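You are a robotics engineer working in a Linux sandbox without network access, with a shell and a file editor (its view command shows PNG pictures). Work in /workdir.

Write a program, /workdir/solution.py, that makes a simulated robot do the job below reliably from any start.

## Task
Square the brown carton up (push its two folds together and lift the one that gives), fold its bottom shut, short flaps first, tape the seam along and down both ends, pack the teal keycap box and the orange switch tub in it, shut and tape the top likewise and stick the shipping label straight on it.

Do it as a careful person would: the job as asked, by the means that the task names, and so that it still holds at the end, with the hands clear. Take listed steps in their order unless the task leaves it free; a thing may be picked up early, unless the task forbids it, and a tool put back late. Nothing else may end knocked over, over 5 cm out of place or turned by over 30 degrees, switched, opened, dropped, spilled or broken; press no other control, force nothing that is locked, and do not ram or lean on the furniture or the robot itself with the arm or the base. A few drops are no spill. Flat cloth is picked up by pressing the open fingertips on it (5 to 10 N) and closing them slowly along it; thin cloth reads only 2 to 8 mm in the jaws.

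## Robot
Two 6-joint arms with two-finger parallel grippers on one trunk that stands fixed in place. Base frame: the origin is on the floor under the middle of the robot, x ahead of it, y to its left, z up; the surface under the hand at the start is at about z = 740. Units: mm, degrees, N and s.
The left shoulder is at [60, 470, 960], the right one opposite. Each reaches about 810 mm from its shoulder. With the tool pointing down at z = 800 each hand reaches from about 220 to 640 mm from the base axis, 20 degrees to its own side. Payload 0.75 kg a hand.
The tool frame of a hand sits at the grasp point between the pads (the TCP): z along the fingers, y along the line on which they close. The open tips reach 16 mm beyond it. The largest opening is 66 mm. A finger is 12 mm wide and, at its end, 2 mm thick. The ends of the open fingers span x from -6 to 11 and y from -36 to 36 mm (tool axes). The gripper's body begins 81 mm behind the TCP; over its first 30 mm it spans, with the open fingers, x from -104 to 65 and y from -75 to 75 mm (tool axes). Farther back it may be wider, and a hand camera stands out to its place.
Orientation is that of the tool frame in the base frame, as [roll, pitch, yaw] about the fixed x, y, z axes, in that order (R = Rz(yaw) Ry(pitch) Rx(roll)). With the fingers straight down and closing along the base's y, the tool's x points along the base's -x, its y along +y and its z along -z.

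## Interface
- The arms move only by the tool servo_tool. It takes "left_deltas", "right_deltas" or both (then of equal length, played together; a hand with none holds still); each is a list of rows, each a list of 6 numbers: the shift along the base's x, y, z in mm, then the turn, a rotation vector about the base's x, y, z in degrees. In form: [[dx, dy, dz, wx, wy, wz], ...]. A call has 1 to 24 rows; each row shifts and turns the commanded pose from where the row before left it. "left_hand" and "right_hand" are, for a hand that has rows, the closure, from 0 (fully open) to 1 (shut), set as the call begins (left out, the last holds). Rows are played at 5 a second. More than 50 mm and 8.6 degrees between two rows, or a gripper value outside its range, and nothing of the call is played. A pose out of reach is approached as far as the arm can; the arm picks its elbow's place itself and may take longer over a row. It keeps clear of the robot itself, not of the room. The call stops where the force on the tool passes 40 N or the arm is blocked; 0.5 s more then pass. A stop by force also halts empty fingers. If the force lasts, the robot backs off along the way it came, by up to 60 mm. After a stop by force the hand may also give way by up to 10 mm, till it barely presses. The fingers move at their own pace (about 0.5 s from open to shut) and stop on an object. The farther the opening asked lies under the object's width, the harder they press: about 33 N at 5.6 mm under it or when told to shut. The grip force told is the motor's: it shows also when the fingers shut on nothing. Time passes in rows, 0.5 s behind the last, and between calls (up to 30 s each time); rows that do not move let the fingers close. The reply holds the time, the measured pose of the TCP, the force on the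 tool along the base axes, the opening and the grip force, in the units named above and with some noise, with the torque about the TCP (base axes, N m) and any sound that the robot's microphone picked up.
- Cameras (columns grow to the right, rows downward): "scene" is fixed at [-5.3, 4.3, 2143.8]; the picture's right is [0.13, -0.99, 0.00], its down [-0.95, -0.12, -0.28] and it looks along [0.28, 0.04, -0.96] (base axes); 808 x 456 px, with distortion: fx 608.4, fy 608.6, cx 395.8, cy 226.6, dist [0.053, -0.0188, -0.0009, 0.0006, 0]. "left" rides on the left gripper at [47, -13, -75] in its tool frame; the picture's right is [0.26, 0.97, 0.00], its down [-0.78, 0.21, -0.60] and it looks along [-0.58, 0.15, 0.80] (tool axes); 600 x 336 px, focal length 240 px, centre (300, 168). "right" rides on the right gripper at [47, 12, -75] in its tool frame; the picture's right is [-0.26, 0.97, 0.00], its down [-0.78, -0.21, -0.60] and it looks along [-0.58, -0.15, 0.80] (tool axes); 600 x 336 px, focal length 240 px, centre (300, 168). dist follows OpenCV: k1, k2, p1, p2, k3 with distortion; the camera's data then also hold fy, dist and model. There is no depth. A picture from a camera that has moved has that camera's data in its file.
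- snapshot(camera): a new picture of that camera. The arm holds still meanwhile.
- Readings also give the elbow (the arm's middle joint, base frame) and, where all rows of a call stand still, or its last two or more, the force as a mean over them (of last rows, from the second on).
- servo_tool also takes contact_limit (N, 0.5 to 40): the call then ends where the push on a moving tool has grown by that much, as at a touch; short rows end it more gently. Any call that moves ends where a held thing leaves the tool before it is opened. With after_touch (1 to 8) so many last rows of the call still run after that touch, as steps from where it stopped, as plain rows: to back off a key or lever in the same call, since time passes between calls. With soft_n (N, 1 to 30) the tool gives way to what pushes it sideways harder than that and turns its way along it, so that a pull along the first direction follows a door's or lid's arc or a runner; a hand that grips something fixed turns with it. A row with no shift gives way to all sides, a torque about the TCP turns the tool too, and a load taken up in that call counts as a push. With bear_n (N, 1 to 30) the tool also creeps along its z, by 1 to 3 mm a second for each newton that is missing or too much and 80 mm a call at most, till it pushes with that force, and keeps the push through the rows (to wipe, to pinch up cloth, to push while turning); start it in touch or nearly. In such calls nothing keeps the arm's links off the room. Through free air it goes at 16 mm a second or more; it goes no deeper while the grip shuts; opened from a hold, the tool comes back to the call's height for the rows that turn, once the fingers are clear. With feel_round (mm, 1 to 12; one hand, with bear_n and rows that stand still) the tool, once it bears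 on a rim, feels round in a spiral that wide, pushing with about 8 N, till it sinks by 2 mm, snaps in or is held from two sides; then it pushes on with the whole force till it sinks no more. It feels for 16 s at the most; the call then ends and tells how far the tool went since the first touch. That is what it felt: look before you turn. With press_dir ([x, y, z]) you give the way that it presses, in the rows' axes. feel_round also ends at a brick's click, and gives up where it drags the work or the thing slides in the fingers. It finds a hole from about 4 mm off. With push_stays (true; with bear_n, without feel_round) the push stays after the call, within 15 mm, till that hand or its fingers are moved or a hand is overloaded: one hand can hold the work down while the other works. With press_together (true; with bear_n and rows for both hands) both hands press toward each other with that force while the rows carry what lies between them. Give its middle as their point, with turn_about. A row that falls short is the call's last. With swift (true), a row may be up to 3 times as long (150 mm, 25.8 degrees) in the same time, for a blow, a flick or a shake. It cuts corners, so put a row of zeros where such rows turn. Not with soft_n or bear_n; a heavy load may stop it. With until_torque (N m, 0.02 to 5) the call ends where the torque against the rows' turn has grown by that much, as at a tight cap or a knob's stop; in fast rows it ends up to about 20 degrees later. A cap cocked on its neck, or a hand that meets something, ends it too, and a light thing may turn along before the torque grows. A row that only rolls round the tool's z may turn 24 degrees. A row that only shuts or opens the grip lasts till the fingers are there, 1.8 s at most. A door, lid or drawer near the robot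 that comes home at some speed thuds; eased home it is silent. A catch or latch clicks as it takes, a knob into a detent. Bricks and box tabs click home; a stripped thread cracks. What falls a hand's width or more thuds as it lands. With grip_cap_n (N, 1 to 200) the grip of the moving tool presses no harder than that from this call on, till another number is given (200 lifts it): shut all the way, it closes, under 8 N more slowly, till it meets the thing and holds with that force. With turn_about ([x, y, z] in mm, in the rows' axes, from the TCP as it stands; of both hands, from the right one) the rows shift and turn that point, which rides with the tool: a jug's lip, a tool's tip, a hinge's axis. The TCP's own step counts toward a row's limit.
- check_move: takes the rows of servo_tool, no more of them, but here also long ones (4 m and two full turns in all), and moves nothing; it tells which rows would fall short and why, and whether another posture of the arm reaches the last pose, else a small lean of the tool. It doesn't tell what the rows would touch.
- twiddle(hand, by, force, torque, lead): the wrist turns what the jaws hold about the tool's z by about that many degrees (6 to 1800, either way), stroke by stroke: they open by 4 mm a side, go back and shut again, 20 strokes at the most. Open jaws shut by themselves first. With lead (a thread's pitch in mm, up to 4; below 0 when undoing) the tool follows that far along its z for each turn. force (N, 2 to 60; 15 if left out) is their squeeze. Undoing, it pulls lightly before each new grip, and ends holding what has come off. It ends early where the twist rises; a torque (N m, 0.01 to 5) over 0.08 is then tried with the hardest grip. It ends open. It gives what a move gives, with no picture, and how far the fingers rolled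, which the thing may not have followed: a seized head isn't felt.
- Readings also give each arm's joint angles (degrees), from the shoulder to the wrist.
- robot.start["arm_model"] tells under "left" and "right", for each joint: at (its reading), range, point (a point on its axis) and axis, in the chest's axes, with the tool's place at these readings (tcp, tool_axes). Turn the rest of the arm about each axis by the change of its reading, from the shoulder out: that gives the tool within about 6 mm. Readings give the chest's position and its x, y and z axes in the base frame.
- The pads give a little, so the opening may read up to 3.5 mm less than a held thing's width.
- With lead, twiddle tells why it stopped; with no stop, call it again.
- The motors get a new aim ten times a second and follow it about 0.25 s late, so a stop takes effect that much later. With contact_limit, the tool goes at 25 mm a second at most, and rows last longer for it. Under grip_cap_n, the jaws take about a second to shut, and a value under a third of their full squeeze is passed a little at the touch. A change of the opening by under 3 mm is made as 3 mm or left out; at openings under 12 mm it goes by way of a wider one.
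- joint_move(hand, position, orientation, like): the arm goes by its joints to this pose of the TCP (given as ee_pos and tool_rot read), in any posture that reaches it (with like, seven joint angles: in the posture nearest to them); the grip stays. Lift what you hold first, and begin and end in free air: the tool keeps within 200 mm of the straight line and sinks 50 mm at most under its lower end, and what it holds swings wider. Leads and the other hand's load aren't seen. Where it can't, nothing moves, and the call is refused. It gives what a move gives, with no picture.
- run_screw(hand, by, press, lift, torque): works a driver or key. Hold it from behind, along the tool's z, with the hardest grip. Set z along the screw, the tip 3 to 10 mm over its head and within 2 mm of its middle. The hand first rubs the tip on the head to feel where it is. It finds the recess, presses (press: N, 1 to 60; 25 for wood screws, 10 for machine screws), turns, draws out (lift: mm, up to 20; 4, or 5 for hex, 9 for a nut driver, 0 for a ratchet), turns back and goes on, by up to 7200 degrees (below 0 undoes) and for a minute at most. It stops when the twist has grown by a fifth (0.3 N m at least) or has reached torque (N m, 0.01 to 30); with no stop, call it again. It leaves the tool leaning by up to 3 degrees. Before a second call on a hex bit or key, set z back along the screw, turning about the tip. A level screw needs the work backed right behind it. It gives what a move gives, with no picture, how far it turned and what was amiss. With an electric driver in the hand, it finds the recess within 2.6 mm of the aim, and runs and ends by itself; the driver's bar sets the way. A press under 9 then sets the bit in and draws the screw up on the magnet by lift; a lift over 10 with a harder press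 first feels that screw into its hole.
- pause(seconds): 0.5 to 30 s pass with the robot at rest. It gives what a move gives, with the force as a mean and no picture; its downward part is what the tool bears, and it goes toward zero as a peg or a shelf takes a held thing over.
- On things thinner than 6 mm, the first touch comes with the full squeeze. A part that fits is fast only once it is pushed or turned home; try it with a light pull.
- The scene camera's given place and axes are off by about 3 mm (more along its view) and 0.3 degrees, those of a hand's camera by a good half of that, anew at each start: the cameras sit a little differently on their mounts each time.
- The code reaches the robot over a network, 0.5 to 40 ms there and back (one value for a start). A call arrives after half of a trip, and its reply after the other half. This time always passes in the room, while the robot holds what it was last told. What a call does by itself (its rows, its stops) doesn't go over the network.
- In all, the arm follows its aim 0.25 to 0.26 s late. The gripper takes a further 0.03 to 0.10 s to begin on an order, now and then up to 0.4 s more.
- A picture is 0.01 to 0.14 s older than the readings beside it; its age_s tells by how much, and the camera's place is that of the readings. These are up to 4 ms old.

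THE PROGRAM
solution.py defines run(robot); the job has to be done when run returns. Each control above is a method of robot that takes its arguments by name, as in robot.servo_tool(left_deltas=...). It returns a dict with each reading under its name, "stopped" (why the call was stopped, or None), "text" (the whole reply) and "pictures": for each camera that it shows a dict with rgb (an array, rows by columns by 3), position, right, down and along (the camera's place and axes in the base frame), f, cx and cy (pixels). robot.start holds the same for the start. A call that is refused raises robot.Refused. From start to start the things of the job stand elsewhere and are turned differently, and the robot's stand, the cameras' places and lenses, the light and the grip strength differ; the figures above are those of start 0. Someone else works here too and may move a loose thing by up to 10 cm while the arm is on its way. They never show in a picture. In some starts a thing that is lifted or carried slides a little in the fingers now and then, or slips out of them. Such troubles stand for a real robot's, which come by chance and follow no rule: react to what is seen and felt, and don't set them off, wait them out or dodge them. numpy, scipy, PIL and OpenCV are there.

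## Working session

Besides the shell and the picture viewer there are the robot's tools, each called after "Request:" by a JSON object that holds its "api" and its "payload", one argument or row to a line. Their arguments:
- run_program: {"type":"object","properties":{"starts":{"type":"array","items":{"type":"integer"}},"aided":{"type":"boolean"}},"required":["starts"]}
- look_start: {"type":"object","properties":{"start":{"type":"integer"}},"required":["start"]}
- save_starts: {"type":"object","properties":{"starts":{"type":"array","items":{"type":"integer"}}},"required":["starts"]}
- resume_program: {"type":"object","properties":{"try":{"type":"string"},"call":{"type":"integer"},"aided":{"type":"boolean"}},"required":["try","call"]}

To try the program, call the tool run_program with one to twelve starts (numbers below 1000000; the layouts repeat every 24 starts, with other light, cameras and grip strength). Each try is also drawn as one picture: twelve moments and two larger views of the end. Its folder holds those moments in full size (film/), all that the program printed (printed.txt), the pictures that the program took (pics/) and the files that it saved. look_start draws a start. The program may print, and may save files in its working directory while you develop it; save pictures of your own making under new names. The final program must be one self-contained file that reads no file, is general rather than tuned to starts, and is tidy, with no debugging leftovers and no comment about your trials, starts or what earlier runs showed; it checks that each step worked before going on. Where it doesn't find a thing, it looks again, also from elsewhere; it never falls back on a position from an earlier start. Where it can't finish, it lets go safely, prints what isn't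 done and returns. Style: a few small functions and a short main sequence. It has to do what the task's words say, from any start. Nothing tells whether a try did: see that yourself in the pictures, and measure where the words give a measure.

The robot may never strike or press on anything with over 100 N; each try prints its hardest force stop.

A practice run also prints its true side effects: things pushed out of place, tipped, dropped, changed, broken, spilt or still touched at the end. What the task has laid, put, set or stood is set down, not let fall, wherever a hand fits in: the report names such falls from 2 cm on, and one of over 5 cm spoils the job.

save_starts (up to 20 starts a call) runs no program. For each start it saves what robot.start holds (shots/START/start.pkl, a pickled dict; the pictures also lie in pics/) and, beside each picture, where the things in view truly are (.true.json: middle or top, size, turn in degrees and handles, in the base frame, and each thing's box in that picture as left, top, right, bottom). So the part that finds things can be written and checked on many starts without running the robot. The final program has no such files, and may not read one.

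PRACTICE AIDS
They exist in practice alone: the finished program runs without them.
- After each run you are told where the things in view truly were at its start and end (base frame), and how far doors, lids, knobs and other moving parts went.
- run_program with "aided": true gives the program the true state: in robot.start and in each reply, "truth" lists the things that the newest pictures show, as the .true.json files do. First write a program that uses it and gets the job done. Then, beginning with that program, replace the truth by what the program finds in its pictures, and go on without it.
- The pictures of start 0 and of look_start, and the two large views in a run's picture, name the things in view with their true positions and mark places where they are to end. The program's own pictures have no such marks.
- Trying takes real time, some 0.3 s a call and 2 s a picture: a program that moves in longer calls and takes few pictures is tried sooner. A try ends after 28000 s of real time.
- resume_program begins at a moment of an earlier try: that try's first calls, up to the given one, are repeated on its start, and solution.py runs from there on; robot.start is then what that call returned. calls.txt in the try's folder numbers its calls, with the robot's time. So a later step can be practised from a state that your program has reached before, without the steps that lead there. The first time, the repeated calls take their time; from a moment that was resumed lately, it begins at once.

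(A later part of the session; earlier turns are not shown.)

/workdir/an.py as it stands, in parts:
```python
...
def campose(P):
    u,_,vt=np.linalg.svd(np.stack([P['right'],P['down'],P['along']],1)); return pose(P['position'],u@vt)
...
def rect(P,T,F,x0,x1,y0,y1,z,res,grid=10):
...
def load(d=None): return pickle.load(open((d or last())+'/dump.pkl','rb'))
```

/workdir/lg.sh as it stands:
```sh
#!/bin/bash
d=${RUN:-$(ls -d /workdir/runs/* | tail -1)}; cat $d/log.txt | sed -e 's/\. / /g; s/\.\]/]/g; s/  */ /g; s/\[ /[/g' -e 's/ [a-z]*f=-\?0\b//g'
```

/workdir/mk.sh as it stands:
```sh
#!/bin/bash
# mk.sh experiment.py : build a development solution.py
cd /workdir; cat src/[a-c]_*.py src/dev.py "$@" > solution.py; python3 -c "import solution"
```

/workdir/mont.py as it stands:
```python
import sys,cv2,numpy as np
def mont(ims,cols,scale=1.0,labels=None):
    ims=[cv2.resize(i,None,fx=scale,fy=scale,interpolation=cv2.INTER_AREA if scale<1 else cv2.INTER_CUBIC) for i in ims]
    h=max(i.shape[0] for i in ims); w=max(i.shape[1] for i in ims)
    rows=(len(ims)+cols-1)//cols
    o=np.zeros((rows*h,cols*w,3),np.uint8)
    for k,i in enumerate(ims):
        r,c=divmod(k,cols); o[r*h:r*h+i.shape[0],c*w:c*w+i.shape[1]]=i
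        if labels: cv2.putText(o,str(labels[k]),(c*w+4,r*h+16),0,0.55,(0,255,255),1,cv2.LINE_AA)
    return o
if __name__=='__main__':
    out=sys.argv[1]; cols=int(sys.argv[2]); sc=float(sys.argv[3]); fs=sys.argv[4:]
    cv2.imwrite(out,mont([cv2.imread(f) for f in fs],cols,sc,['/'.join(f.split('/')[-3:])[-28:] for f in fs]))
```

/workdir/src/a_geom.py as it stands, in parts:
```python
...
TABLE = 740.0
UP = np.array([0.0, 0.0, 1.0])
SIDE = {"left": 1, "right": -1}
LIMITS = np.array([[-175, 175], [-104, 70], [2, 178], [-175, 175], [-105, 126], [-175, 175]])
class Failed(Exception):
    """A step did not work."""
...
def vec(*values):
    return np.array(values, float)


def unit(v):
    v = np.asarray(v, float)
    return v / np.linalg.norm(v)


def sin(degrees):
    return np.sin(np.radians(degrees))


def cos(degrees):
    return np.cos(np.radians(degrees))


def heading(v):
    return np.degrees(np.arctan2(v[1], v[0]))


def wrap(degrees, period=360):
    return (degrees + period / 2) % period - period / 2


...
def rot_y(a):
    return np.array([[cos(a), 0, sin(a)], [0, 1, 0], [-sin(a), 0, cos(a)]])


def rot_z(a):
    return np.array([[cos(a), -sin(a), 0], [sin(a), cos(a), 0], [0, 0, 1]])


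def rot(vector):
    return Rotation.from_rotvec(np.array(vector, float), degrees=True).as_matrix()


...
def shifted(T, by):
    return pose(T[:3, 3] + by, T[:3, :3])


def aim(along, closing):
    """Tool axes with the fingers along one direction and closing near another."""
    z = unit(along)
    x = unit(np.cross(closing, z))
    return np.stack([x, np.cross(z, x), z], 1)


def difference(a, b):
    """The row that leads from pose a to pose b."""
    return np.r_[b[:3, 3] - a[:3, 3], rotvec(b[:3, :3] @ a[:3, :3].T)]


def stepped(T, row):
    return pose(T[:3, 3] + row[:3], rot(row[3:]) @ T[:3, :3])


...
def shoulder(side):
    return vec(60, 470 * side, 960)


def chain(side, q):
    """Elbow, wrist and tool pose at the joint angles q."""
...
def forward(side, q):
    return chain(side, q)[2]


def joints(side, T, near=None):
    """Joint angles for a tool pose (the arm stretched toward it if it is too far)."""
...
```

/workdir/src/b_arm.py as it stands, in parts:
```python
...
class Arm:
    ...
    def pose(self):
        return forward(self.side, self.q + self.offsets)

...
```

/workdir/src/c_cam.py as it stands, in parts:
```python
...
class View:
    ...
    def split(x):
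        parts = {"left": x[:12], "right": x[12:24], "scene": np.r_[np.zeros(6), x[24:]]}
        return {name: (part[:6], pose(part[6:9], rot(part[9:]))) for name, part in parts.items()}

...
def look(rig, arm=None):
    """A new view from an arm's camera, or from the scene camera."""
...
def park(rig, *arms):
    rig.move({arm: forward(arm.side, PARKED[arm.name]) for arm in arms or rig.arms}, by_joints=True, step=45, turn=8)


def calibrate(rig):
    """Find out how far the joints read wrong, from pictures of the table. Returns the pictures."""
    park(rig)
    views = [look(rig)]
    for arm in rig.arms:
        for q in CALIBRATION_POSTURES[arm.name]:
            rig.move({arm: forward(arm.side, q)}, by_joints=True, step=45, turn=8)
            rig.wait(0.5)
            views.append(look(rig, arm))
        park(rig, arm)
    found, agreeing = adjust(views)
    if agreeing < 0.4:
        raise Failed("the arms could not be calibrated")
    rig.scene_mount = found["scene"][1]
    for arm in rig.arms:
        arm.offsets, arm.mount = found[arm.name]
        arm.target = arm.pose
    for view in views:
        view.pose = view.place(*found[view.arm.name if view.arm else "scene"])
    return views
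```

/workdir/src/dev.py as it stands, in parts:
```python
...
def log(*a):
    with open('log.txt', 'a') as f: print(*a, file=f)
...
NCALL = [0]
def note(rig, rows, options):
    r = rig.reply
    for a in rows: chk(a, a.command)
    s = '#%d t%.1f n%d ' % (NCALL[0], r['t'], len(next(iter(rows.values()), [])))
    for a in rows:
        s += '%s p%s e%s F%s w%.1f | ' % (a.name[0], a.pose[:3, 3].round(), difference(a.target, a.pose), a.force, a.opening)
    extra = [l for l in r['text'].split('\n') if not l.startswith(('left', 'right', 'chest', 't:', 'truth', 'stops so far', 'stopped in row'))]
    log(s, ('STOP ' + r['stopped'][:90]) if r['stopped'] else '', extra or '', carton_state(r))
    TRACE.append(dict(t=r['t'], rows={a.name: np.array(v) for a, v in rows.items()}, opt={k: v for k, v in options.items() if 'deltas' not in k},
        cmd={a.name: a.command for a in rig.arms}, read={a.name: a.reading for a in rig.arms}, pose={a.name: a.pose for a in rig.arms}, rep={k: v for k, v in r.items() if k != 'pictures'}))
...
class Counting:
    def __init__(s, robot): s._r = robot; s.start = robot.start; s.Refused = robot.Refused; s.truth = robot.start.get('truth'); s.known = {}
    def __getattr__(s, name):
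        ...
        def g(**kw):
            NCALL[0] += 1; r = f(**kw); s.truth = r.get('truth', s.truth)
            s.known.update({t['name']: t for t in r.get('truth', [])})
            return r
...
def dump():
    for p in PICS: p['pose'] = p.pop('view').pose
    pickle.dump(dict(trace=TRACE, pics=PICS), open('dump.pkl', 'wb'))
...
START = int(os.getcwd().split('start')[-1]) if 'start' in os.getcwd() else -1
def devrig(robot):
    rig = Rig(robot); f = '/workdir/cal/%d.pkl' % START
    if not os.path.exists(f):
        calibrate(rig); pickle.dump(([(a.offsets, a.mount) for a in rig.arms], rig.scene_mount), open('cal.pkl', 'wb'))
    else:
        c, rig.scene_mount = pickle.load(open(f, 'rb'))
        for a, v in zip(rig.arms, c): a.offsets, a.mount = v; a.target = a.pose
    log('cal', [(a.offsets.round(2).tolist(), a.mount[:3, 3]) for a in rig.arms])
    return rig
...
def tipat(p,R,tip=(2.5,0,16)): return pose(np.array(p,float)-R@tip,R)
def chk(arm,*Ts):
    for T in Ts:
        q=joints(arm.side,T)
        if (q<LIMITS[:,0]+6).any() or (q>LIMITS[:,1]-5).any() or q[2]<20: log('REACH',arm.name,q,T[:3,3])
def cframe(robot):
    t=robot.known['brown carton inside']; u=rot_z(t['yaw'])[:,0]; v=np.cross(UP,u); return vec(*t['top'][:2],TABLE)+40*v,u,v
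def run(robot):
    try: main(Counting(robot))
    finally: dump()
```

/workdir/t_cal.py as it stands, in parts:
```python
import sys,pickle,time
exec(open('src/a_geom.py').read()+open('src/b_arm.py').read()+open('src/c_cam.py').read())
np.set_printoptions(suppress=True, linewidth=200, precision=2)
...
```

View /workdir/v/a.png

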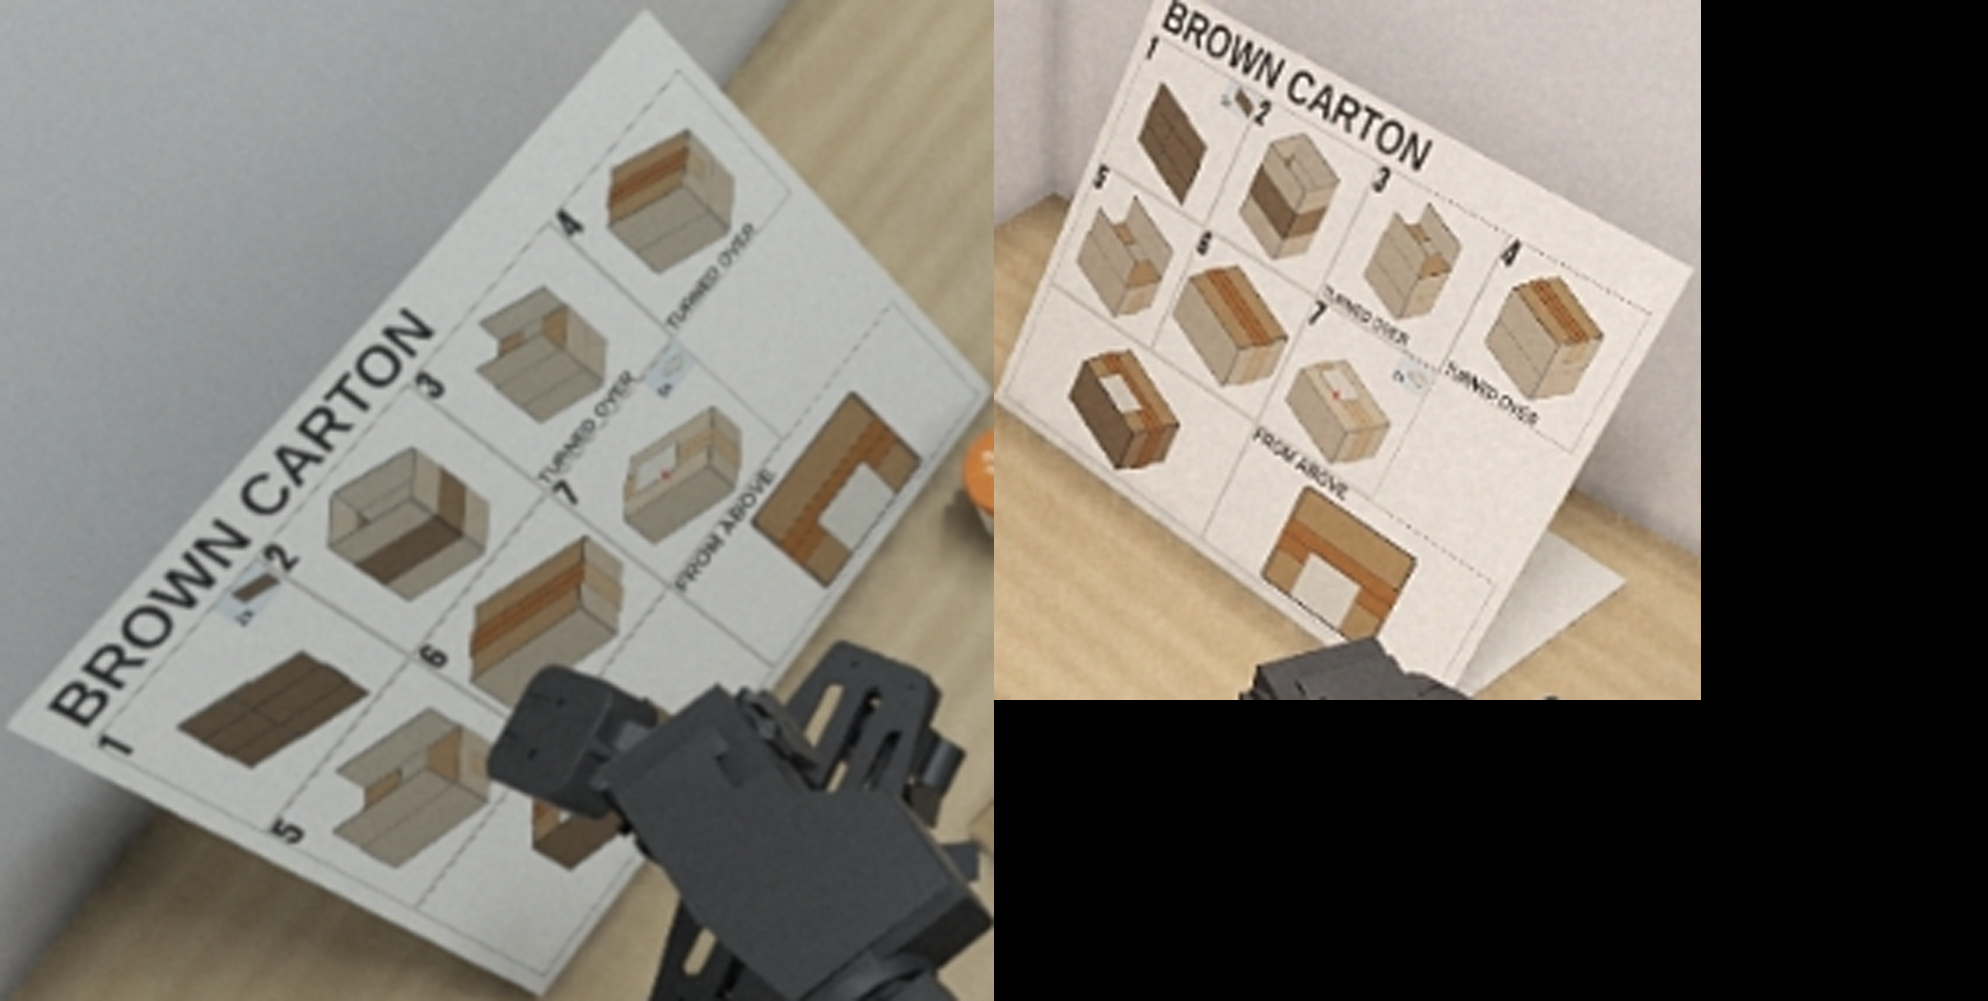

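```bash
cd /workdir; cat > fr2.py <<'E'
from an import *
np.set_printoptions(precision=3)
def basis(s,q):
    e,w,T=chain(s,q); p0=shoulder(s); R=T[:3,:3]
    R0=rot_z(-s*q[0]); R2=R0@rot_y(q[1]+q[2]); R3=R2@rot_z(-s*q[3])
    ax=[[0,0,-s],R0[:,1],R0[:,1],-s*R2[:,2],R3[:,1],-s*R[:,2]]; pt=[p0,p0,e,w,w,w]
    ms=[(0.8,(p0+e)/2,1),(0.75,(e+w)/2,2),(0.9,w+R[:,2]*100,5)]
    g=np.array([sum(np.cross(c-pt[j],[0,0,-9.81e-3*m])@ax[j] for m,c,k in ms if k>=j) for j in range(6)])
    gx=np.array([np.cross(R[:,0]*10,[0,0,-9.81e-3])@ax[j] for j in range(6)])
    return g,gx
for run,n,skip in(('runs/010_start9',58,[]),('runs/010_start20',84,[22,23,24])):
  D=load(run)['trace']
  st=pickle.load(open('shots/%s/start.pkl'%run.split('start')[1],'rb'))
  for h in SIDE:
    s=SIDE[h]; T=D[:n]
    C=[t['cmd'][h] for t in T]; M=np.array([joints(s,t['read'][h]) for t in T])
    Q=np.array([joints(s,c) for c in C]); dQ=np.diff(Q,axis=0); S=np.sign(dQ); B=[basis(s,q) for q in Q[1:]]; G=np.array([b[0] for b in B]); GX=np.array([b[1] for b in B])
    ok=np.ones(len(S),bool); ok[[k-1 for k in skip]]=False; ok&=(np.abs(Q-M)[1:].max(1)<8)
    R0=Rotation.from_euler('xyz',st[h+'_tool_rot'],degrees=True).as_matrix(); Rn=Rotation.from_euler('xyz',[180,0,180],degrees=True).as_matrix()
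    def f(x):
        q=np.array([joints(s,pose(c[:3,3]+x[:3],c[:3,:3]@R0.T@Rn@rot(x[3:6]))) for c in C[1:]])
        return ((q-(x[6:12]+x[18:24]*np.abs(G))*S+x[12:18]*(G+x[24]*GX)-M[1:]))[ok]
    x=least_squares(lambda x:np.r_[f(x).ravel(),x[12:]*.02],np.zeros(25),loss='soft_l1',f_scale=.1).x
    print(run,h,ok.sum(),'off',x[:6],'\n play',x[6:12],'\n load',x[18:24],'\n sag',x[12:18],x[24],'\n rms',f(x).std(0))
    q0=joints(s,pose(st[h+'_ee_pos'],R0)); qc=joints(s,pose(st[h+'_ee_pos']+x[:3],Rn)); print(' start err',q0-qc,'model',x[12:18]*basis(s,q0)[0])
E
python3 fr2.py
```

```text
runs/010_start9 left 57 off [-0.192  0.134  7.838 -0.013  0.068  0.259] 
 play [ 0.222 -0.037  0.395  0.257  0.112  0.341] 
 load [-0.     0.107  0.068 -0.012  0.071  0.   ] 
 sag [ 0.     0.144  0.166  0.483  0.387 -0.061] 1.0838702627925318 
 rms [0.126 0.161 0.234 0.13  0.176 0.168]
 start err [ 0.003  0.838  0.387 -0.024  0.056 -0.206] model [ 0.     0.838  0.618  0.    -0.008 -0.   ]
runs/010_start9 right 56 off [ 1.062 -0.194  9.782 -0.03  -0.154 -0.197] 
 play [0.298 0.227 0.226 0.211 0.164 0.306] 
 load [0.    0.068 0.094 0.01  0.036 0.   ] 
 sag [ 0.     0.148  0.152  0.579  0.285 -0.181] -2.750065181454482 
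 rms [0.186 0.196 0.172 0.189 0.219 0.242]
 start err [ 0.094  0.899  0.47   0.057  0.051 -0.211] model [ 0.     1.071  0.567 -0.001 -0.006  0.   ]
runs/010_start20 left 80 off [ 1.59  -1.086  7.705  0.089 -0.002  0.236] 
 play [0.299 0.135 0.643 0.216 0.217 0.341] 
 load [ 0.     0.09  -0.037  0.044 -0.009  0.   ] 
 sag [ 0.     0.17   0.171  0.584  0.271 -0.79 ] 0.2509782973091898 
 rms [0.135 0.138 0.208 0.203 0.185 0.252]
 start err [ 0.013  0.681  0.629 -0.031 -0.089 -0.088] model [ 0.     0.916  0.629  0.    -0.005  0.   ]
runs/010_start20 right 74 off [ 1.128  2.164 12.928  0.221 -0.149  1.768] 
 play [0.32  0.053 0.135 0.32  0.041 0.186] 
 load [-0.     0.109  0.119 -0.109  0.36   0.   ] 
 sag [-0.     0.173  0.165  0.633  0.303  6.995] -0.37764719302143424 
 rms [0.326 0.198 0.368 0.323 0.293 1.024]
 start err [-0.003 -0.176  2.808 -0.003 -1.38  -0.31 ] model [-0.     1.25   0.605  0.    -0.006 -0.   ]
```

```bash
cd /workdir; cat > lay.py <<'E'
from an import *
import json
def things(s):
    T={}
    for f in glob.glob(f'shots/{s}/pics/*.true.json'):
        for t in json.load(open(f))['things']: T[t['name']]=t
    return T
if __name__=='__main__':
  o=[]
  for s in range(24):
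    st=pickle.load(open(f'shots/{s}/start.pkl','rb')); P=st['pictures']['scene']; T=things(s)
    im=rect(P,campose(P),pose((0,0,0),rot_z(-90)),-700,520,120,800,740,3.6,0)
    px=lambda p:(int((700-p[1])/3.6),int((800-p[0])/3.6))
    def box(c,sz,yaw,col):
        R=rot_z(yaw)[:2,:2]; cv2.polylines(im,[np.array([px(np.array(c[:2])+R@(np.array(sz[:2])/2*k)) for k in([1,1],[1,-1],[-1,-1],[-1,1])])],True,col,1)
    for n,col in(('teal keycap box',(255,255,0)),('orange switch tub',(0,128,255)),('label feeder',(0,0,0)),('shipping label',(255,255,255)),('blue tape gun',(255,0,0))):
        if n in T: box(T[n]['centre'],T[n]['size'],T[n]['yaw'],col)
    t=T['brown carton inside']; u=rot_z(t['yaw'])[:,0]; v=np.cross(UP,u); c=np.array(t['top'])+40*v
    box(c+75*u,(360,241),t['yaw'],(0,0,255)); cv2.circle(im,px(c+255*u),4,(0,255,0),-1); cv2.circle(im,px((380,0)),3,(255,0,255),-1)
    o.append(im); print(s,(c+75*u)[:2].round(),t['yaw'],end=' | ')
  cv2.imwrite('v/a.png',mont(o,5,1,list(range(24))))
  print(things(0)['blue tape gun'])
E
python3 lay.py
```

```text
0 [394. 155.] -69.0 | 1 [421. 141.] -52.0 | 2 [520. 271.] -174.0 | 3 [396. 196.] -114.0 | 4 [490. 221.] -54.0 | 5 [439. 301.] -120.0 | 6 [362. 299.] -73.0 | 7 [446. 195.] -90.0 | 8 [472. 170.] 14.0 | 9 [505. 170.] -95.0 | 10 [524. 327.] 8.0 | 11 [412. 129.] -59.0 | 12 [464. 198.] -78.0 | 13 [375. 168.] -117.0 | 14 [401. 218.] -74.0 | 15 [446. 195.] -90.0 | 16 [432. 211.] -98.0 | 17 [490. 319.] -116.0 | 18 [459. 282.] -169.0 | 19 [483. 275.] 177.0 | 20 [496. 195.] -90.0 | 21 [339.  96.] -104.0 | 22 [484. 226.] -3.0 | 23 [535. 235.] -99.0 | {'name': 'blue tape gun', 'centre': [443.0, 502.0, 769.0], 'size': [307.0, 125.0, 58.0], 'yaw': 17.0, 'tilt': 0, 'foot_top_z': [740.0, 798.0], 'handles': [[359.0, 459.0, 769.0]], 'box':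 [418, 47, 493, 212]}
```

View /workdir/v/a.png

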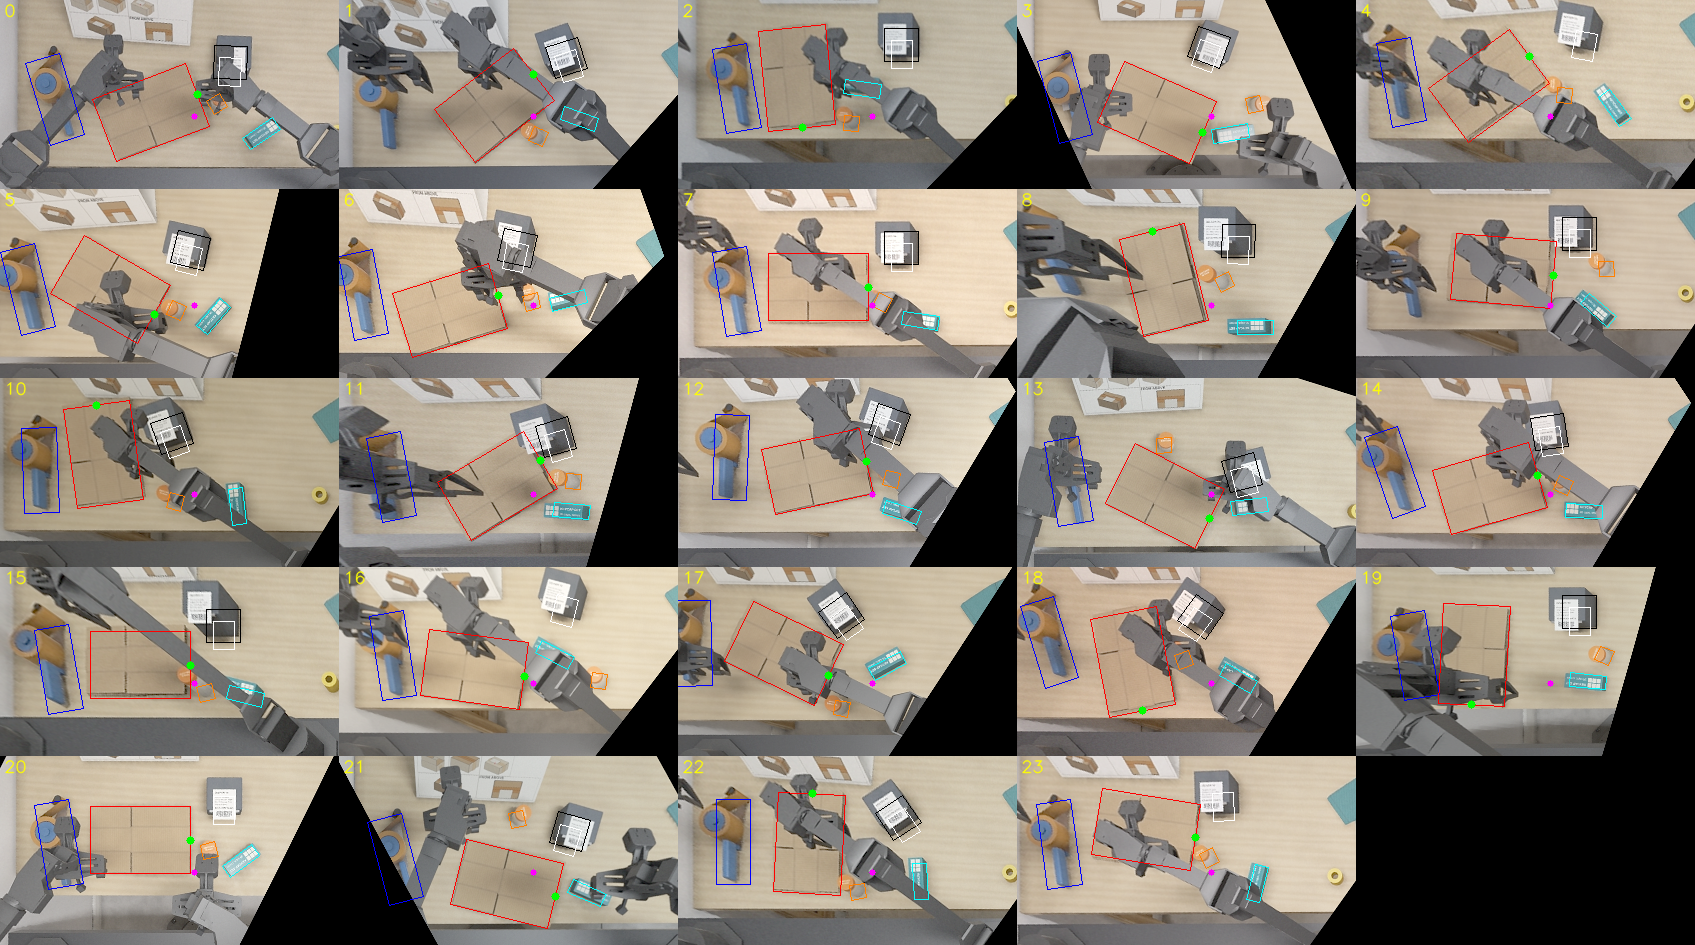

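```bash
cd /workdir; cat > src/b_arm.py <<'E'


# ---------------------------------------------------------------- moving

SAG = vec(0, .16, .165, .55, .3, 0)  # degrees that a joint yields per N m
PLAY = vec(.25, .08, .32, .22, .15, .28)  # degrees that friction holds a joint back
PLAY_BY_LOAD = vec(0, .08, .055, 0, .05, 0)


def room(side, T):
    """How many degrees the joints are from their ends, a stretched elbow and a straight wrist."""
    q = joints(side, T)
    return min((q - LIMITS[:, 0]).min(), (LIMITS[:, 1] - q).min(), q[2] - 16, q[4] - 12)


class Arm:
    """One arm: its readings, its calibration and what it was last told."""

    def __init__(self, name, reply):
        self.name, self.side = name, SIDE[name]
        self.offsets, self.mount = np.zeros(6), np.eye(4)
        self.trim, self.lean, self.load = np.zeros(6), np.zeros(6), 0.0
        self.read(reply)
        self.aim = self.q
        self.command = self.command_for(self.q)

    def read(self, reply):
        axes = Rotation.from_euler("xyz", reply[self.name + "_tool_rot"], degrees=True).as_matrix()
        self.reading = pose(reply[self.name + "_ee_pos"], axes)
        self.q = joints(self.side, self.reading, np.delete(reply[self.name + "_joint angles"], 2))
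        self.force = np.array(reply[self.name + "_ft_force"])
        self.opening = reply[self.name + "_grip_width"]

    @property
    def pose(self):
        return forward(self.side, self.q + self.offsets)

    @property
    def target(self):
        return forward(self.side, self.aim + self.offsets)

    def weight(self, q):
        """The torques of gravity on the joints."""
        def energy(angles):
            elbow, wrist, T = chain(self.side, angles)
            return .00981 * (.775 * elbow[2] + .825 * wrist[2] + (.45 + self.load) * T[2, 3])
        return np.array([energy(q - turn) - energy(q + turn) for turn in np.eye(6) / 2]) / np.radians(1)

    def command_for(self, q):
        """The pose to command so that the soft joints come to read q."""
        self.lean = np.clip(self.lean + (q - self.aim) / 0.3, -1, 1)
        self.aim, torques = q, self.weight(q)
        play = PLAY + PLAY_BY_LOAD * np.abs(torques)
        return forward(self.side, q - SAG * torques + play * self.lean + self.trim)

    def leg(self, T, by_joints):
        """The joint readings on the way to the true pose T, as a function of the share that is done."""
        begin, near = self.target, self.aim + self.offsets
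        if room(self.side, T) < 0:
            raise Failed(f"the {self.name} arm does not reach {T[:3, 3].round()}")
        if by_joints:
            end = joints(self.side, T)
            return lambda share: near + (end - near) * share - self.offsets
        row = difference(begin, T)
        return lambda share: joints(self.side, stepped(begin, row * share)) - self.offsets


class Rig:
    """Both arms. All poses given to it are true poses."""

    def __init__(self, robot):
        self.robot = robot
        self.left, self.right = Arm("left", robot.start), Arm("right", robot.start)
        self.arms = (self.left, self.right)
        self.scene_mount = np.eye(4)

    def wait(self, seconds):
        reply = self.robot.pause(seconds=seconds)
        for arm in self.arms:
            arm.read(reply)
        note(self, reply, {}, {})  # DEV

    def call(self, rows, grips=None, **options):
        for arm, arm_rows in rows.items():
            options[arm.name + "_deltas"] = np.round(arm_rows, 3).tolist()
        for arm, opening in (grips or {}).items():
            options[arm.name + "_hand"] = float(np.clip(1 - opening / 66, 0, 1))
        reply = self.robot.servo_tool(**options)
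        stopped = reply["stopped"] or ("out of reach" if "out of reach" in reply["text"] else None)
        for arm in self.arms:
            arm.read(reply)
        for arm, arm_rows in rows.items():
            for row in arm_rows:
                arm.command = stepped(arm.command, row)
        note(self, reply, rows, options)  # DEV
        for arm in rows if stopped else ():
            arm.command, arm.aim = arm.reading, arm.q
        return stopped

    def play(self, commands, grips=None, **options):
        """Send lists of commanded poses, one pose a row. Returns why it stopped, if it did."""
        for first in range(0, len(next(iter(commands.values()))), 24):
            rows = {}
            for arm, poses in commands.items():
                part = [arm.command] + poses[first:first + 24]
                rows[arm] = [capped(difference(a, b)) for a, b in zip(part, part[1:])]
            stopped = self.call(rows, grips, **options)
            if stopped:
                return stopped
        return None

    def follow(self, paths, step=25.0, turn=5.0, grips=None, by_joints=False, **options):
        """Lead the arms through their lists of poses, in straight lines or by their joints."""
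        commands = {arm: [] for arm in paths}
        for goals in zip(*paths.values()):
            legs = {arm: arm.leg(T, by_joints) for arm, T in zip(paths, goals)}
            count = max(rows_needed(arm.side, leg, step, turn) for arm, leg in legs.items())
            for arm, leg in legs.items():
                commands[arm] += [arm.command_for(leg((i + 1) / count)) for i in range(count)]
        return self.play(commands, grips, **options)

    def move(self, targets, **options):
        return self.follow({arm: [T] for arm, T in targets.items()}, **options)

    def settle(self, *arms, within=1.2, tries=3):
        """In free air, trim the commands until the tools are at their targets."""
        for _ in range(tries):
            commands = {}
            for arm in arms:
                if np.linalg.norm(difference(arm.pose, arm.target) * [1, 1, 1, 1.5, 1.5, 1.5]) > within:
                    error = arm.aim - arm.q
                    arm.lean = np.where(np.abs(error) > 0.08, np.sign(error), arm.lean)
                    arm.trim = np.clip(arm.trim + np.where(np.abs(error) > 0.08, error, 0), -1.2, 1.2)
                    commands[arm] = [arm.command_for(arm.aim)]
            if not commands:
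                return
            self.play(commands)

    def grip(self, openings, **options):
        """Set the fingers' openings (mm)."""
        self.call({arm: [np.zeros(6)] for arm in openings}, openings, **options)


def capped(row):
    return row / max(1, np.linalg.norm(row[:3]) / 49.5, np.linalg.norm(row[3:]) / 8.5)


def rows_needed(side, leg, step, turn):
    poses = [forward(side, leg(i / 6)) for i in range(7)]
    parts = np.array([difference(a, b) for a, b in zip(poses, poses[1:])])
    longest = max(np.linalg.norm(parts[:, :3], axis=1).max() / step,
                  np.linalg.norm(parts[:, 3:], axis=1).max() / turn)
    return max(1, int(np.ceil(6 * longest - 1e-6)))
E
python3 - <<'E'
s=open('src/c_cam.py').read()
s=s.replace("        arm.target = arm.pose\n","").replace("by_joints=True, step=45, turn=8","by_joints=True, step=40, turn=7")
open('src/c_cam.py','w').write(s)
s=open('src/dev.py').read()
s=s.replace("def note(rig, rows, options):\n    r = rig.reply\n    for a in rows: chk(a, a.command)\n","def note(rig, r, rows, options):\n")
s=s.replace("a.offsets, a.mount = v; a.target = a.pose","a.offsets, a.mount = v")
s=s.replace("def devrig(robot):\n    rig = Rig(robot);","""STATES = {}
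def mark(rig, name, **extra):
    rig.wait(0.5); log('MARK', name, 'call', NCALL[0] + BASE[0])
    pickle.dump(dict(call=NCALL[0] + BASE[0], arms=[dict(a.__dict__) for a in rig.arms], scene=rig.scene_mount, known=rig.robot.known, extra=extra),
        open('/workdir/states/%d_%.2f.pkl' % (START, rig.robot.t), 'wb') if 0 else open('state_%d_%.2f.pkl' % (START, rig.robot.t), 'wb'))
BASE = [0]; X = {}
def devrig(robot):
    rig = Rig(robot)
    if robot.start['t'] > 0:
        import glob
        d = pickle.load(open(sorted(glob.glob('/workdir/runs/*/state_%d_%.2f.pkl' % (START, robot.start['t'])))[-1], 'rb'))
        for a, v in zip(rig.arms, d['arms']): a.__dict__.update(v)
        rig.scene_mount = d['scene']; robot.known = d['known']; BASE[0] = d['call']; X.update(d['extra'])
        return rig
    pass;""")
s=s.replace("s.truth = r.get('truth', s.truth)\n","s.truth = r.get('truth', s.truth); s.t = r.get('t', 0)\n")
s=s.replace("s.known = {}","s.known = {t['name']: t for t in s.truth or []}")
s=s.replace("    finally: dump()","    except Failed as e: log('FAILED', e)\n    finally: dump()")
open('src/dev.py','w').write(s)
E
cat > ex/lib.py <<'E'
def best(arm, Ts):
    return max(Ts, key=lambda T: min(room(arm.side, T), 25) - 0.01 * abs(joints(arm.side, T)[5]))
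def grasps(arm, p, closing, tilts=(0, 10, 20, 30, 40)):
    for t in tilts:
        c = [pose(p, rot(unit(closing) * t * s) @ aim(-UP, np.array(closing) * f)) for s in (1, -1) for f in (1, -1)]
        c = [T for T in c if room(arm.side, T) > 10 and room(arm.side, shifted(T, 100 * UP)) > 5]
        if c: return min(c, key=lambda T: abs(joints(arm.side, T)[5]))
def carry(rig, arm, G, H):
    rig.move({arm: shifted(G, 110 * UP)}, by_joints=True, grips={arm: 66}); rig.move({arm: shifted(G, 50 * UP)}); rig.settle(arm)
    rig.move({arm: G}, step=15); rig.grip({arm: 0}); rig.move({arm: shifted(G, 100 * UP)})
    rig.move({arm: shifted(H, 100 * UP)}, by_joints=True); rig.move({arm: shifted(H, 0 * UP)}, step=15); rig.grip({arm: 66}); rig.move({arm: shifted(H, 110 * UP)})
def aside(rig, robot):
    R = rig.right
    t = robot.known['teal keycap box']; G = grasps(R, vec(*t['centre'][:2], 762), rot_z(t['yaw'])[:, 1])
    carry(rig, R, G, pose((450, -340, 762), rot_z(wrap(-t['yaw'], 180)) @ G[:3, :3]))
    t = robot.known['orange switch tub']; p = vec(*t['centre'][:2], 785); G = grasps(R, p, np.cross(UP, unit((p - shoulder(-1)) * [1, 1, 0])))
    carry(rig, R, G, pose((500, -420, 785), G[:3, :3]))
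def drag(rig,robot,goal,yaw):
    L,R=rig.arms
    c,u,v=cframe(robot); F=pose(c,rot_z(heading(u))); G=pose(goal,rot_z(yaw))
    H=tipat([75,0,12],aim(-UP,[-1,0,0]))
    rig.move({L:shifted(F@H,60*UP)},by_joints=True); rig.move({L:shifted(F@H,8*UP)}); rig.settle(L)
    rig.move({L:shifted(F@H,-6*UP)},step=6)
    rig.move({L:shifted(G@H,-6*UP)},step=15,turn=4); rig.move({L:shifted(G@H,80*UP)})
E
cat > ex/e1.py <<'E'
def main(robot):
    rig=devrig(robot); L,R=rig.arms
    park(rig); look(rig)
    aside(rig,robot); park(rig,R)
    drag(rig,robot,vec(420,190,TABLE),-90); park(rig); look(rig)
    mark(rig,'dragged')
E
sed -i 's#src/dev.py "\$@"#src/dev.py ex/lib.py "$@"#' mk.sh; ./mk.sh ex/e1.py
```

```text
(no output)
```

Request:
{"api": "run_program", "payload": {
  "starts": [9],
  "aided": true
}}

```text
start 9: the program ran to its end; ended at 59 s after 37 calls; force stops 0; side effects: none; picture: runs/011_start9/film.png
truly, at the start (base frame, mm): teal keycap box middle [364.0, -174.0, 756.0], turned 49.0 degrees; brown carton inside top [472.0, 248.0, 818.0], turned -95.0 degrees; orange switch tub middle [513.0, -202.0, 771.0], turned -179.0 degrees; shipping label middle [604.0, -105.0, 815.0], turned -90.0 degrees; brown carton right bottom flap middle [417.0, 72.0, 744.0], turned to -0.0 degrees (shut 90.0, open 0.0); brown carton back bottom flap middle [415.0, 103.0, 751.0], turned to 0.0 degrees (shut 90.0, open 0.0); brown carton front bottom flap middle [428.0, 252.0, 742.0], turned to 0.0 degrees (shut 90.0, open 0.0); brown carton left bottom flap middle [434.0, 282.0, 748.0], turned to 0.0 degrees (shut 90.0, open 0.0); brown carton back wall middle [499.0, 96.0, 751.0], turned to 178.0 degrees (shut 90.0, open 0.0); label feeder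 middle [637.0, -105.0, 777.0], turned -90.0 degrees; brown carton left wall middle [514.0, 275.0, 748.0], turned to 2.0 degrees (shut 90.0, open 0.0); brown carton back top flap middle [583.0, 89.0, 751.0], turned to 0.0 degrees (shut 90.0, open 0.0); brown carton front top flap middle [595.0, 238.0, 742.0], turned to 0.0 degrees (shut 90.0, open 0.0); brown carton left top flap middle [593.0, 269.0, 748.0], turned to 0.0 degrees (shut 90.0, open 0.0)
truly, at the end (base frame, mm): teal keycap box middle [447.0, -341.0, 756.0], turned 0.0 degrees; brown carton inside top [385.0, 188.0, 818.0], turned -82.0 degrees; orange switch tub middle [500.0, -419.0, 771.0], turned -179.0 degrees; shipping label middle [604.0, -105.0, 815.0], turned -90.0 degrees; sticker roll middle [416.0, -500.0, 752.0], turned 90.0 degrees; blue tape gun middle [480.0, 489.0, 769.0], turned 10.0 degrees; brown carton left bottom flap middle [341.0, 212.0, 748.0], turned to 0.0 degrees (shut 90.0, open 0.0); brown carton left wall middle [420.0, 223.0, 748.0], turned to 2.0 degrees (shut 90.0, open 0.0); brown carton front bottom flap middle [341.0, 182.0, 742.0], turned to 0.1 degrees (shut 90.0, open 0.0); brown carton left top flap middle [499.0, 234.0, 748.0], turned to 0.0 degrees (shut 90.0, open 0.0); brown carton front top flap middle [507.0, 204.0, 742.0], turned to 0.0 degrees (shut 90.0, open 0.0)
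truly, parts that move: brown carton right bottom flap turns from 90 (shut) to 0 (open) degrees: -0 at the start, -0 to -0 on the way, -0 at the end; brown carton back bottom flap turns from 90 (shut) to 0 (open) degrees: 0 at the start, 0 to 0 on the way, 0 at the end; brown carton front bottom flap turns from 90 (shut) to 0 (open) degrees: 0 at the start, 0 to 0.1 on the way, 0.1 at the end; brown carton left bottom flap turns from 90 (shut) to 0 (open) degrees: 0 at the start, 0 to 0 on the way, 0 at the end; brown carton back wall turns from 90 (shut) to 0 (open) degrees: 178 at the start, 178 to 178 on the way, 178 at the end; brown carton left wall turns from 90 (shut) to 0 (open) degrees: 2 at the start, 2 to 2 on the way, 2 at the end; brown carton back top flap turns from 90 (shut) to 0 (open) degrees: 0 at the start, 0 to 0 on the way, 0 at the end; brown carton front top flap turns from 90 (shut) to 0 (open) degrees: 0 at the start, 0 to 0 on the way, 0 at the end
```

```bash
cd /workdir; ./lg.sh | cut -c1-110
```

```text
cal [([-2.3, 0.02, -0.79, 6.62, 1.66, 2.23], array([1.5, -0.9, -1.1])), ([0.22, 0.19, 0.1, -1.03, -0.65, 5.19]
#1 t4.0 n17 l p[310 449 1041] e[-0.4 0.7 -1.8 0.4 0.2 0.2] F[4.6 -1.7 3.4] w65.9 | r p[280 -571 1005] e[2.6 0.
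#2 snap 0 scene I[472 248 818] y-95 lw=2 
#3 t9.2 n23 r p[364 -173 871] e[-0.1 1.3 -1.3 -0.2 -0.1 -0.1] F[-5.1 -6.2 0.1] w65.9 | I[472 248 818] y-95 bw=
#4 t10.4 n3 r p[364 -173 812] e[-0.5 1.2 -0.4 -0.1 -0 0.3] F[0.3 1.1 2.6] w65.9 | I[472 248 818] y-95 bw=178 l
#5 t11.1 n1 r p[364 -174 810] e[-0.4 0.1 -1.6 0.1 -0 -0 ] F[5.5 6.9 -3.3] w65.9 | I[472 248 818] y-95 bw=178 l
#6 t11.9 n1 r p[364 -174 813] e[-0.3 -0.1 0.6 -0.1 0.1 -0.1] F[-1.1 -0.5 -3.8] w65.9 | I[472 248 818] y-95 bw=
#7 t13.2 n4 r p[366 -174 763] e[2 0.1 1.2 0.2 -0.1 -0.3] F[0.5 1.6 2.4] w65.9 | I[472 248 818] y-95 bw=178 lw=
#8 t14.7 n1 r p[365 -175 762] e[1.5 -0.5 0.5 0 -0 -0.2] F[-0.6 0.1 4.8] w48.1 | I[472 248 818] y-95 bw=178 lw=
#9 t16.2 n5 r p[365 -176 861] e[0.6 -2.1 -1.1 -0.1 0.2 -0.2] F[-1.2 1 -4.9] w48.1 | I[472 248 818] y-95 bw=178
#10 t18.8 n10 r p[449 -342 861] e[-0.8 -1.9 -1.1 -0.1 0.2 -0.1] F[8.3 2.4 -4.1] w48.1 | I[472 248 818] y-95 lw
#11 t20.7 n7 r p[449 -342 763] e[-0.9 -1.9 1.3 0.1 -0 -0.3] F[1 0.9 1.6] w48.1 | I[472 248 818] y-95 lw=2 bw=1
#12 t21.6 n1 r p[447 -343 761] e[-3.2 -2.9 -1.4 -0.2 0.7 -0.3] F[-3.9 -0.3 1.7] w65.9 | I[472 248 818] y-95 lw
#13 t23.2 n5 r p[450 -342 873] e[-0.3 -1.9 0.6 0.1 0.2 -0.7] F[-0.4 0.9 -2.4] w65.9 | I[472 248 818] y-95 lw=2
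#14 t25.1 n7 r p[512 -203 896] e[-1.5 -0.9 1.2 -0.1 0.1 -0.4] F[-10.3 -5.8 0.1] w65.9 | I[472 248 818] y-95 bw
#15 t26.3 n3 r p[513 -201 838] e[-0.5 0.5 2.5 -0 0 0.3] F[2.1 1.5 2.9] w65.9 | I[472 248 818] y-95 bw=178 lw=2
#16 t27.0 n1 r p[513 -201 833] e[-0.5 0.5 -1.8 -0 0.2 -0.2] F[2.2 0.5 2.1] w65.9 | I[472 248 818] y-95 bw=178 
#17 t27.8 n1 r p[513 -203 833] e[-0.5 -0.8 -2.3 -0.3 -0.2 0.1] F[7.8 4.8 -3.1] w65.9 | I[472 248 818] y-95 bw=
#18 t28.5 n1 r p[513 -202 837] e[-0.5 0.1 1.9 -0 0 0.1] F[-0.1 -0.4 -4.2] w65.9 | I[472 248 818] y-95 bw=178 l
#19 t29.9 n4 r p[513 -199 788] e[0.4 2.5 2.8 0.4 -0 -0 ] F[1.1 0.6 1.7] w65.9 | I[472 248 818] y-95 bw=178 lw=
#20 t31.3 n1 r p[514 -200 787] e[0.6 2.4 2.1 0.4 -0.2 -0 ] F[4.3 2 6.6] w50.5 | I[472 248 818] y-95 bw=178 lw=
#21 t32.9 n5 r p[513 -201 887] e[-0.1 0.6 2.4 -0.2 0.2 0 ] F[0 0.2 -5.9] w50.5 | I[472 248 818] y-95 bw=178 lw
#22 t35.4 n10 r p[501 -420 884] e[0.9 0.4 -0.6 0.2 -0.1 -0.4] F[9.6 1.8 -2.3] w50.5 | I[472 248 818] y-95 lw=2
#23 t37.4 n7 r p[502 -420 787] e[1.9 0.1 2.2 0.2 -0.3 -0 ] F[1.2 1.1 5.4] w50.5 | I[472 248 818] y-95 lw=2 
#24 t38.3 n1 r p[502 -420 787] e[2.4 0.1 1.9 0.3 -0.3 -0.1] F[2.2 1.2 2.9] w65.5 | I[472 248 818] y-95 lw=2 
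#25 t39.9 n5 r p[500 -421 896] e[0.3 -0.8 1 0.1 -0.1 0 ] F[-0.8 0 -4.1] w65.5 | I[472 248 818] y-95 lw=2 
#26 t42.2 n9 r p[279 -570 1005] e[1.1 1.4 -1 0.1 -0 0.2] F[5.1 -1.5 2.8] w65.5 | I[472 248 818] y-95 lw=2 
#27 t46.8 n20 l p[508 166 827] e[0.6 -3.6 -0.6 0.4 0 -0.2] F[-9.1 7.9 1 ] w65.9 | I[472 248 818] y-95 bw=178 l
#28 t47.9 n3 l p[507 167 776] e[-0.8 -2.4 -0.5 0.3 -0 -0 ] F[2.4 -2.5 2.4] w65.9 | I[472 248 818] y-95 bw=178 
#29 t48.7 n1 l p[507 171 774] e[-0.8 1.3 -1.8 0.1 0.4 -0 ] F[10.2 -9.4 -4.2] w65.9 | I[472 248 818] y-95 bw=17
#30 t49.4 n1 l p[508 171 777] e[-0.1 1.5 0.6 -0.2 0.1 -0 ] F[5.7 -3.5 -4 ] w65.9 | I[472 248 818] y-95 bw=178 
#31 t50.2 n1 l p[509 170 776] e[0.8 0.8 0.3 0.2 -0.4 -0.1] F[-8.9 6.6 1.2] w65.9 | I[472 248 818] y-95 bw=178 
#32 t51.4 n3 l p[510 169 770] e[2.1 -0.5 8.1 0.2 -0.5 0.1] F[-9.2 6.2 9.8] w65.7 | I[473 248 818] y-95 bw=178 
#33 t53.3 n7 l p[433 117 770] e[10.8 1.6 8.1 -0.4 -1.6 0.3] F[8.1 -4.5 3.4] w65.9 | I[386 188 818] y-82 bw=178
#34 t54.7 n4 l p[424 113 848] e[1.1 -1.5 -0.4 0.2 -0.6 -0.2] F[-0.2 1.1 -4 ] w65.9 | I[385 188 818] y-82 bw=17
#35 t57.8 n13 l p[312 449 1041] e[1.7 0.4 -2.3 0.5 -0.1 0.4] F[4.5 -1.7 1.6] w65.9 | r p[277 -569 1004] e[-0.9
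#36 snap 1 scene I[385 188 818] y-82 lw=2 
#37 t58.9 n0 I[385 188 818] y-82 lw=2 
MARK dragged call 37
```

```bash
cd /workdir; cat > ex/e2.py <<'E'
def main(robot):
    rig=devrig(robot); L,R=rig.arms
    c,u,v=cframe(robot)
    RL=aim(u*sin(38)-UP*cos(38),v); 
    if RL[2,0]>0: RL=RL@rot_z(180)
    RR=aim(-u*sin(56)-UP*cos(56),UP)
    if RR[0,0]<0: RR=RR@rot_z(180)
    lf=c-105*u; cr=c+105*u
    l=lambda d,z: tipat(lf-d*u+z*UP,RL,(11,0,16))
    r=lambda rad,th,z=0: tipat(cr+rad*(cos(th)*u+sin(th)*UP)+z*UP,RR,(2.5,-35*np.sign(RR[2,1]),16))
    log(joints(1,l(30,2)),joints(-1,r(170,0)),joints(-1,r(125,95)))
    rig.move({L:l(30,90),R:r(170,0,90)},by_joints=True)
    rig.move({L:l(30,12),R:r(170,0,12)}); rig.settle(L,R)
    rig.move({L:l(25,0),R:r(165,0,0)},step=8); look(rig,L); look(rig,R)
    rig.move({L:l(12,0)},step=5)
    rig.move({R:r(132,0,0)},step=5); look(rig,R); look(rig)
    for th,rad in [(5,130),(10,130),(20,130),(30,130),(45,130),(60,130),(75,130),(90,130)]:
        rig.move({R:r(rad,th,0)},step=8)
        if th in(10,45,90): look(rig); look(rig,R)
    mark(rig,'up')
    rig.move({R:shifted(R.target,60*u)},step=10); rig.wait(1); rig.wait(5); look(rig)
E
./mk.sh ex/e2.py
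```

```text
(no output)
```

Request:
{"api": "resume_program", "payload": {
  "try": "011_start9",
  "call": 37,
  "aided": true
}}

```text
start 9: the program ran to its end; ended at 82 s after 22 calls; force stops 0; side effects: parcel right is still touched; parcel left is still touched; picture: runs/012_start9/film.png
truly, at the start (base frame, mm): teal keycap box middle [364.0, -174.0, 756.0], turned 49.0 degrees; brown carton inside top [472.0, 248.0, 818.0], turned -95.0 degrees; orange switch tub middle [513.0, -202.0, 771.0], turned -179.0 degrees; shipping label middle [604.0, -105.0, 815.0], turned -90.0 degrees; brown carton right bottom flap middle [417.0, 72.0, 744.0], turned to -0.0 degrees (shut 90.0, open 0.0); brown carton back bottom flap middle [415.0, 103.0, 751.0], turned to 0.0 degrees (shut 90.0, open 0.0); brown carton front bottom flap middle [428.0, 252.0, 742.0], turned to 0.0 degrees (shut 90.0, open 0.0); brown carton left bottom flap middle [434.0, 282.0, 748.0], turned to 0.0 degrees (shut 90.0, open 0.0); brown carton back wall middle [499.0, 96.0, 751.0], turned to 178.0 degrees (shut 90.0, open 0.0); label feeder middle [637.0, -105.0, 777.0], turned -90.0 degrees; brown carton left wall middle [514.0, 275.0, 748.0], turned to 2.0 degrees (shut 90.0, open 0.0); brown carton back top flap middle [583.0, 89.0, 751.0], turned to 0.0 degrees (shut 90.0, open 0.0); brown carton front top flap middle [595.0, 238.0, 742.0], turned to 0.0 degrees (shut 90.0, open 0.0); brown carton left top flap middle [593.0, 269.0, 748.0], turned to 0.0 degrees (shut 90.0, open 0.0)
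truly, at the end (base frame, mm): brown carton middle [423.0, 205.0, 782.0], turned -82.0 degrees; teal keycap box middle [447.0, -341.0, 756.0], turned 0.0 degrees; brown carton inside top [380.0, 229.0, 853.0], turned -82.0 degrees; orange switch tub middle [500.0, -419.0, 771.0], turned -179.0 degrees; shipping label middle [604.0, -105.0, 815.0], turned -90.0 degrees; brown carton right wall middle [446.0, 42.0, 855.0], turned to 2.0 degrees (shut 90.0, open 0.0); brown carton back wall middle [442.0, 72.0, 849.0], turned to 178.0 degrees (shut 90.0, open 0.0); brown carton left wall middle [419.0, 235.0, 777.0], turned to 2.0 degrees (shut 90.0, open 0.0); brown carton right bottom flap middle [367.0, 31.0, 855.0], turned to -0.0 degrees (shut 90.0, open 0.0); brown carton back bottom flap middle [359.0, 60.0, 849.0], turned to 0.0 degrees (shut 90.0, open 0.0); brown carton back top flap middle [525.0, 83.0, 849.0], turned to 0.0 degrees (shut 90.0, open 0.0); brown carton left top flap middle [498.0, 246.0, 777.0], turned to 0.0 degrees (shut 90.0, open 0.0); brown carton left bottom flap middle [340.0, 224.0, 777.0], turned to 0.0 degrees (shut 90.0, open 0.0); brown carton front top flap middle [506.0, 216.0, 782.0], turned to 0.0 degrees (shut 90.0, open 0.0); brown carton front bottom flap middle [340.0, 194.0, 782.0], turned to 0.1 degrees (shut 90.0, open 0.0); blue tape gun middle [480.0, 489.0, 769.0], turned 10.0 degrees
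truly, parts that move: brown carton right bottom flap turns from 90 (shut) to 0 (open) degrees: -0 at the start, -0 to -0 on the way, -0 at the end; brown carton back bottom flap turns from 90 (shut) to 0 (open) degrees: 0 at the start, 0 to 0 on the way, 0 at the end; brown carton front bottom flap turns from 90 (shut) to 0 (open) degrees: 0 at the start, 0 to 0.1 on the way, 0.1 at the end; brown carton left bottom flap turns from 90 (shut) to 0 (open) degrees: 0 at the start, 0 to 0 on the way, 0 at the end; brown carton back wall turns from 90 (shut) to 0 (open) degrees: 178 at the start, 178 to 178 on the way, 178 at the end; brown carton left wall turns from 90 (shut) to 0 (open) degrees: 2 at the start, 2 to 2 on the way, 2 at the end; brown carton back top flap turns from 90 (shut) to 0 (open) degrees: 0 at the start, 0 to 0 on the way, 0 at the end; brown carton front top flap turns from 90 (shut) to 0 (open) degrees: 0 at the start, 0 to 0 on the way, 0 at the end
```

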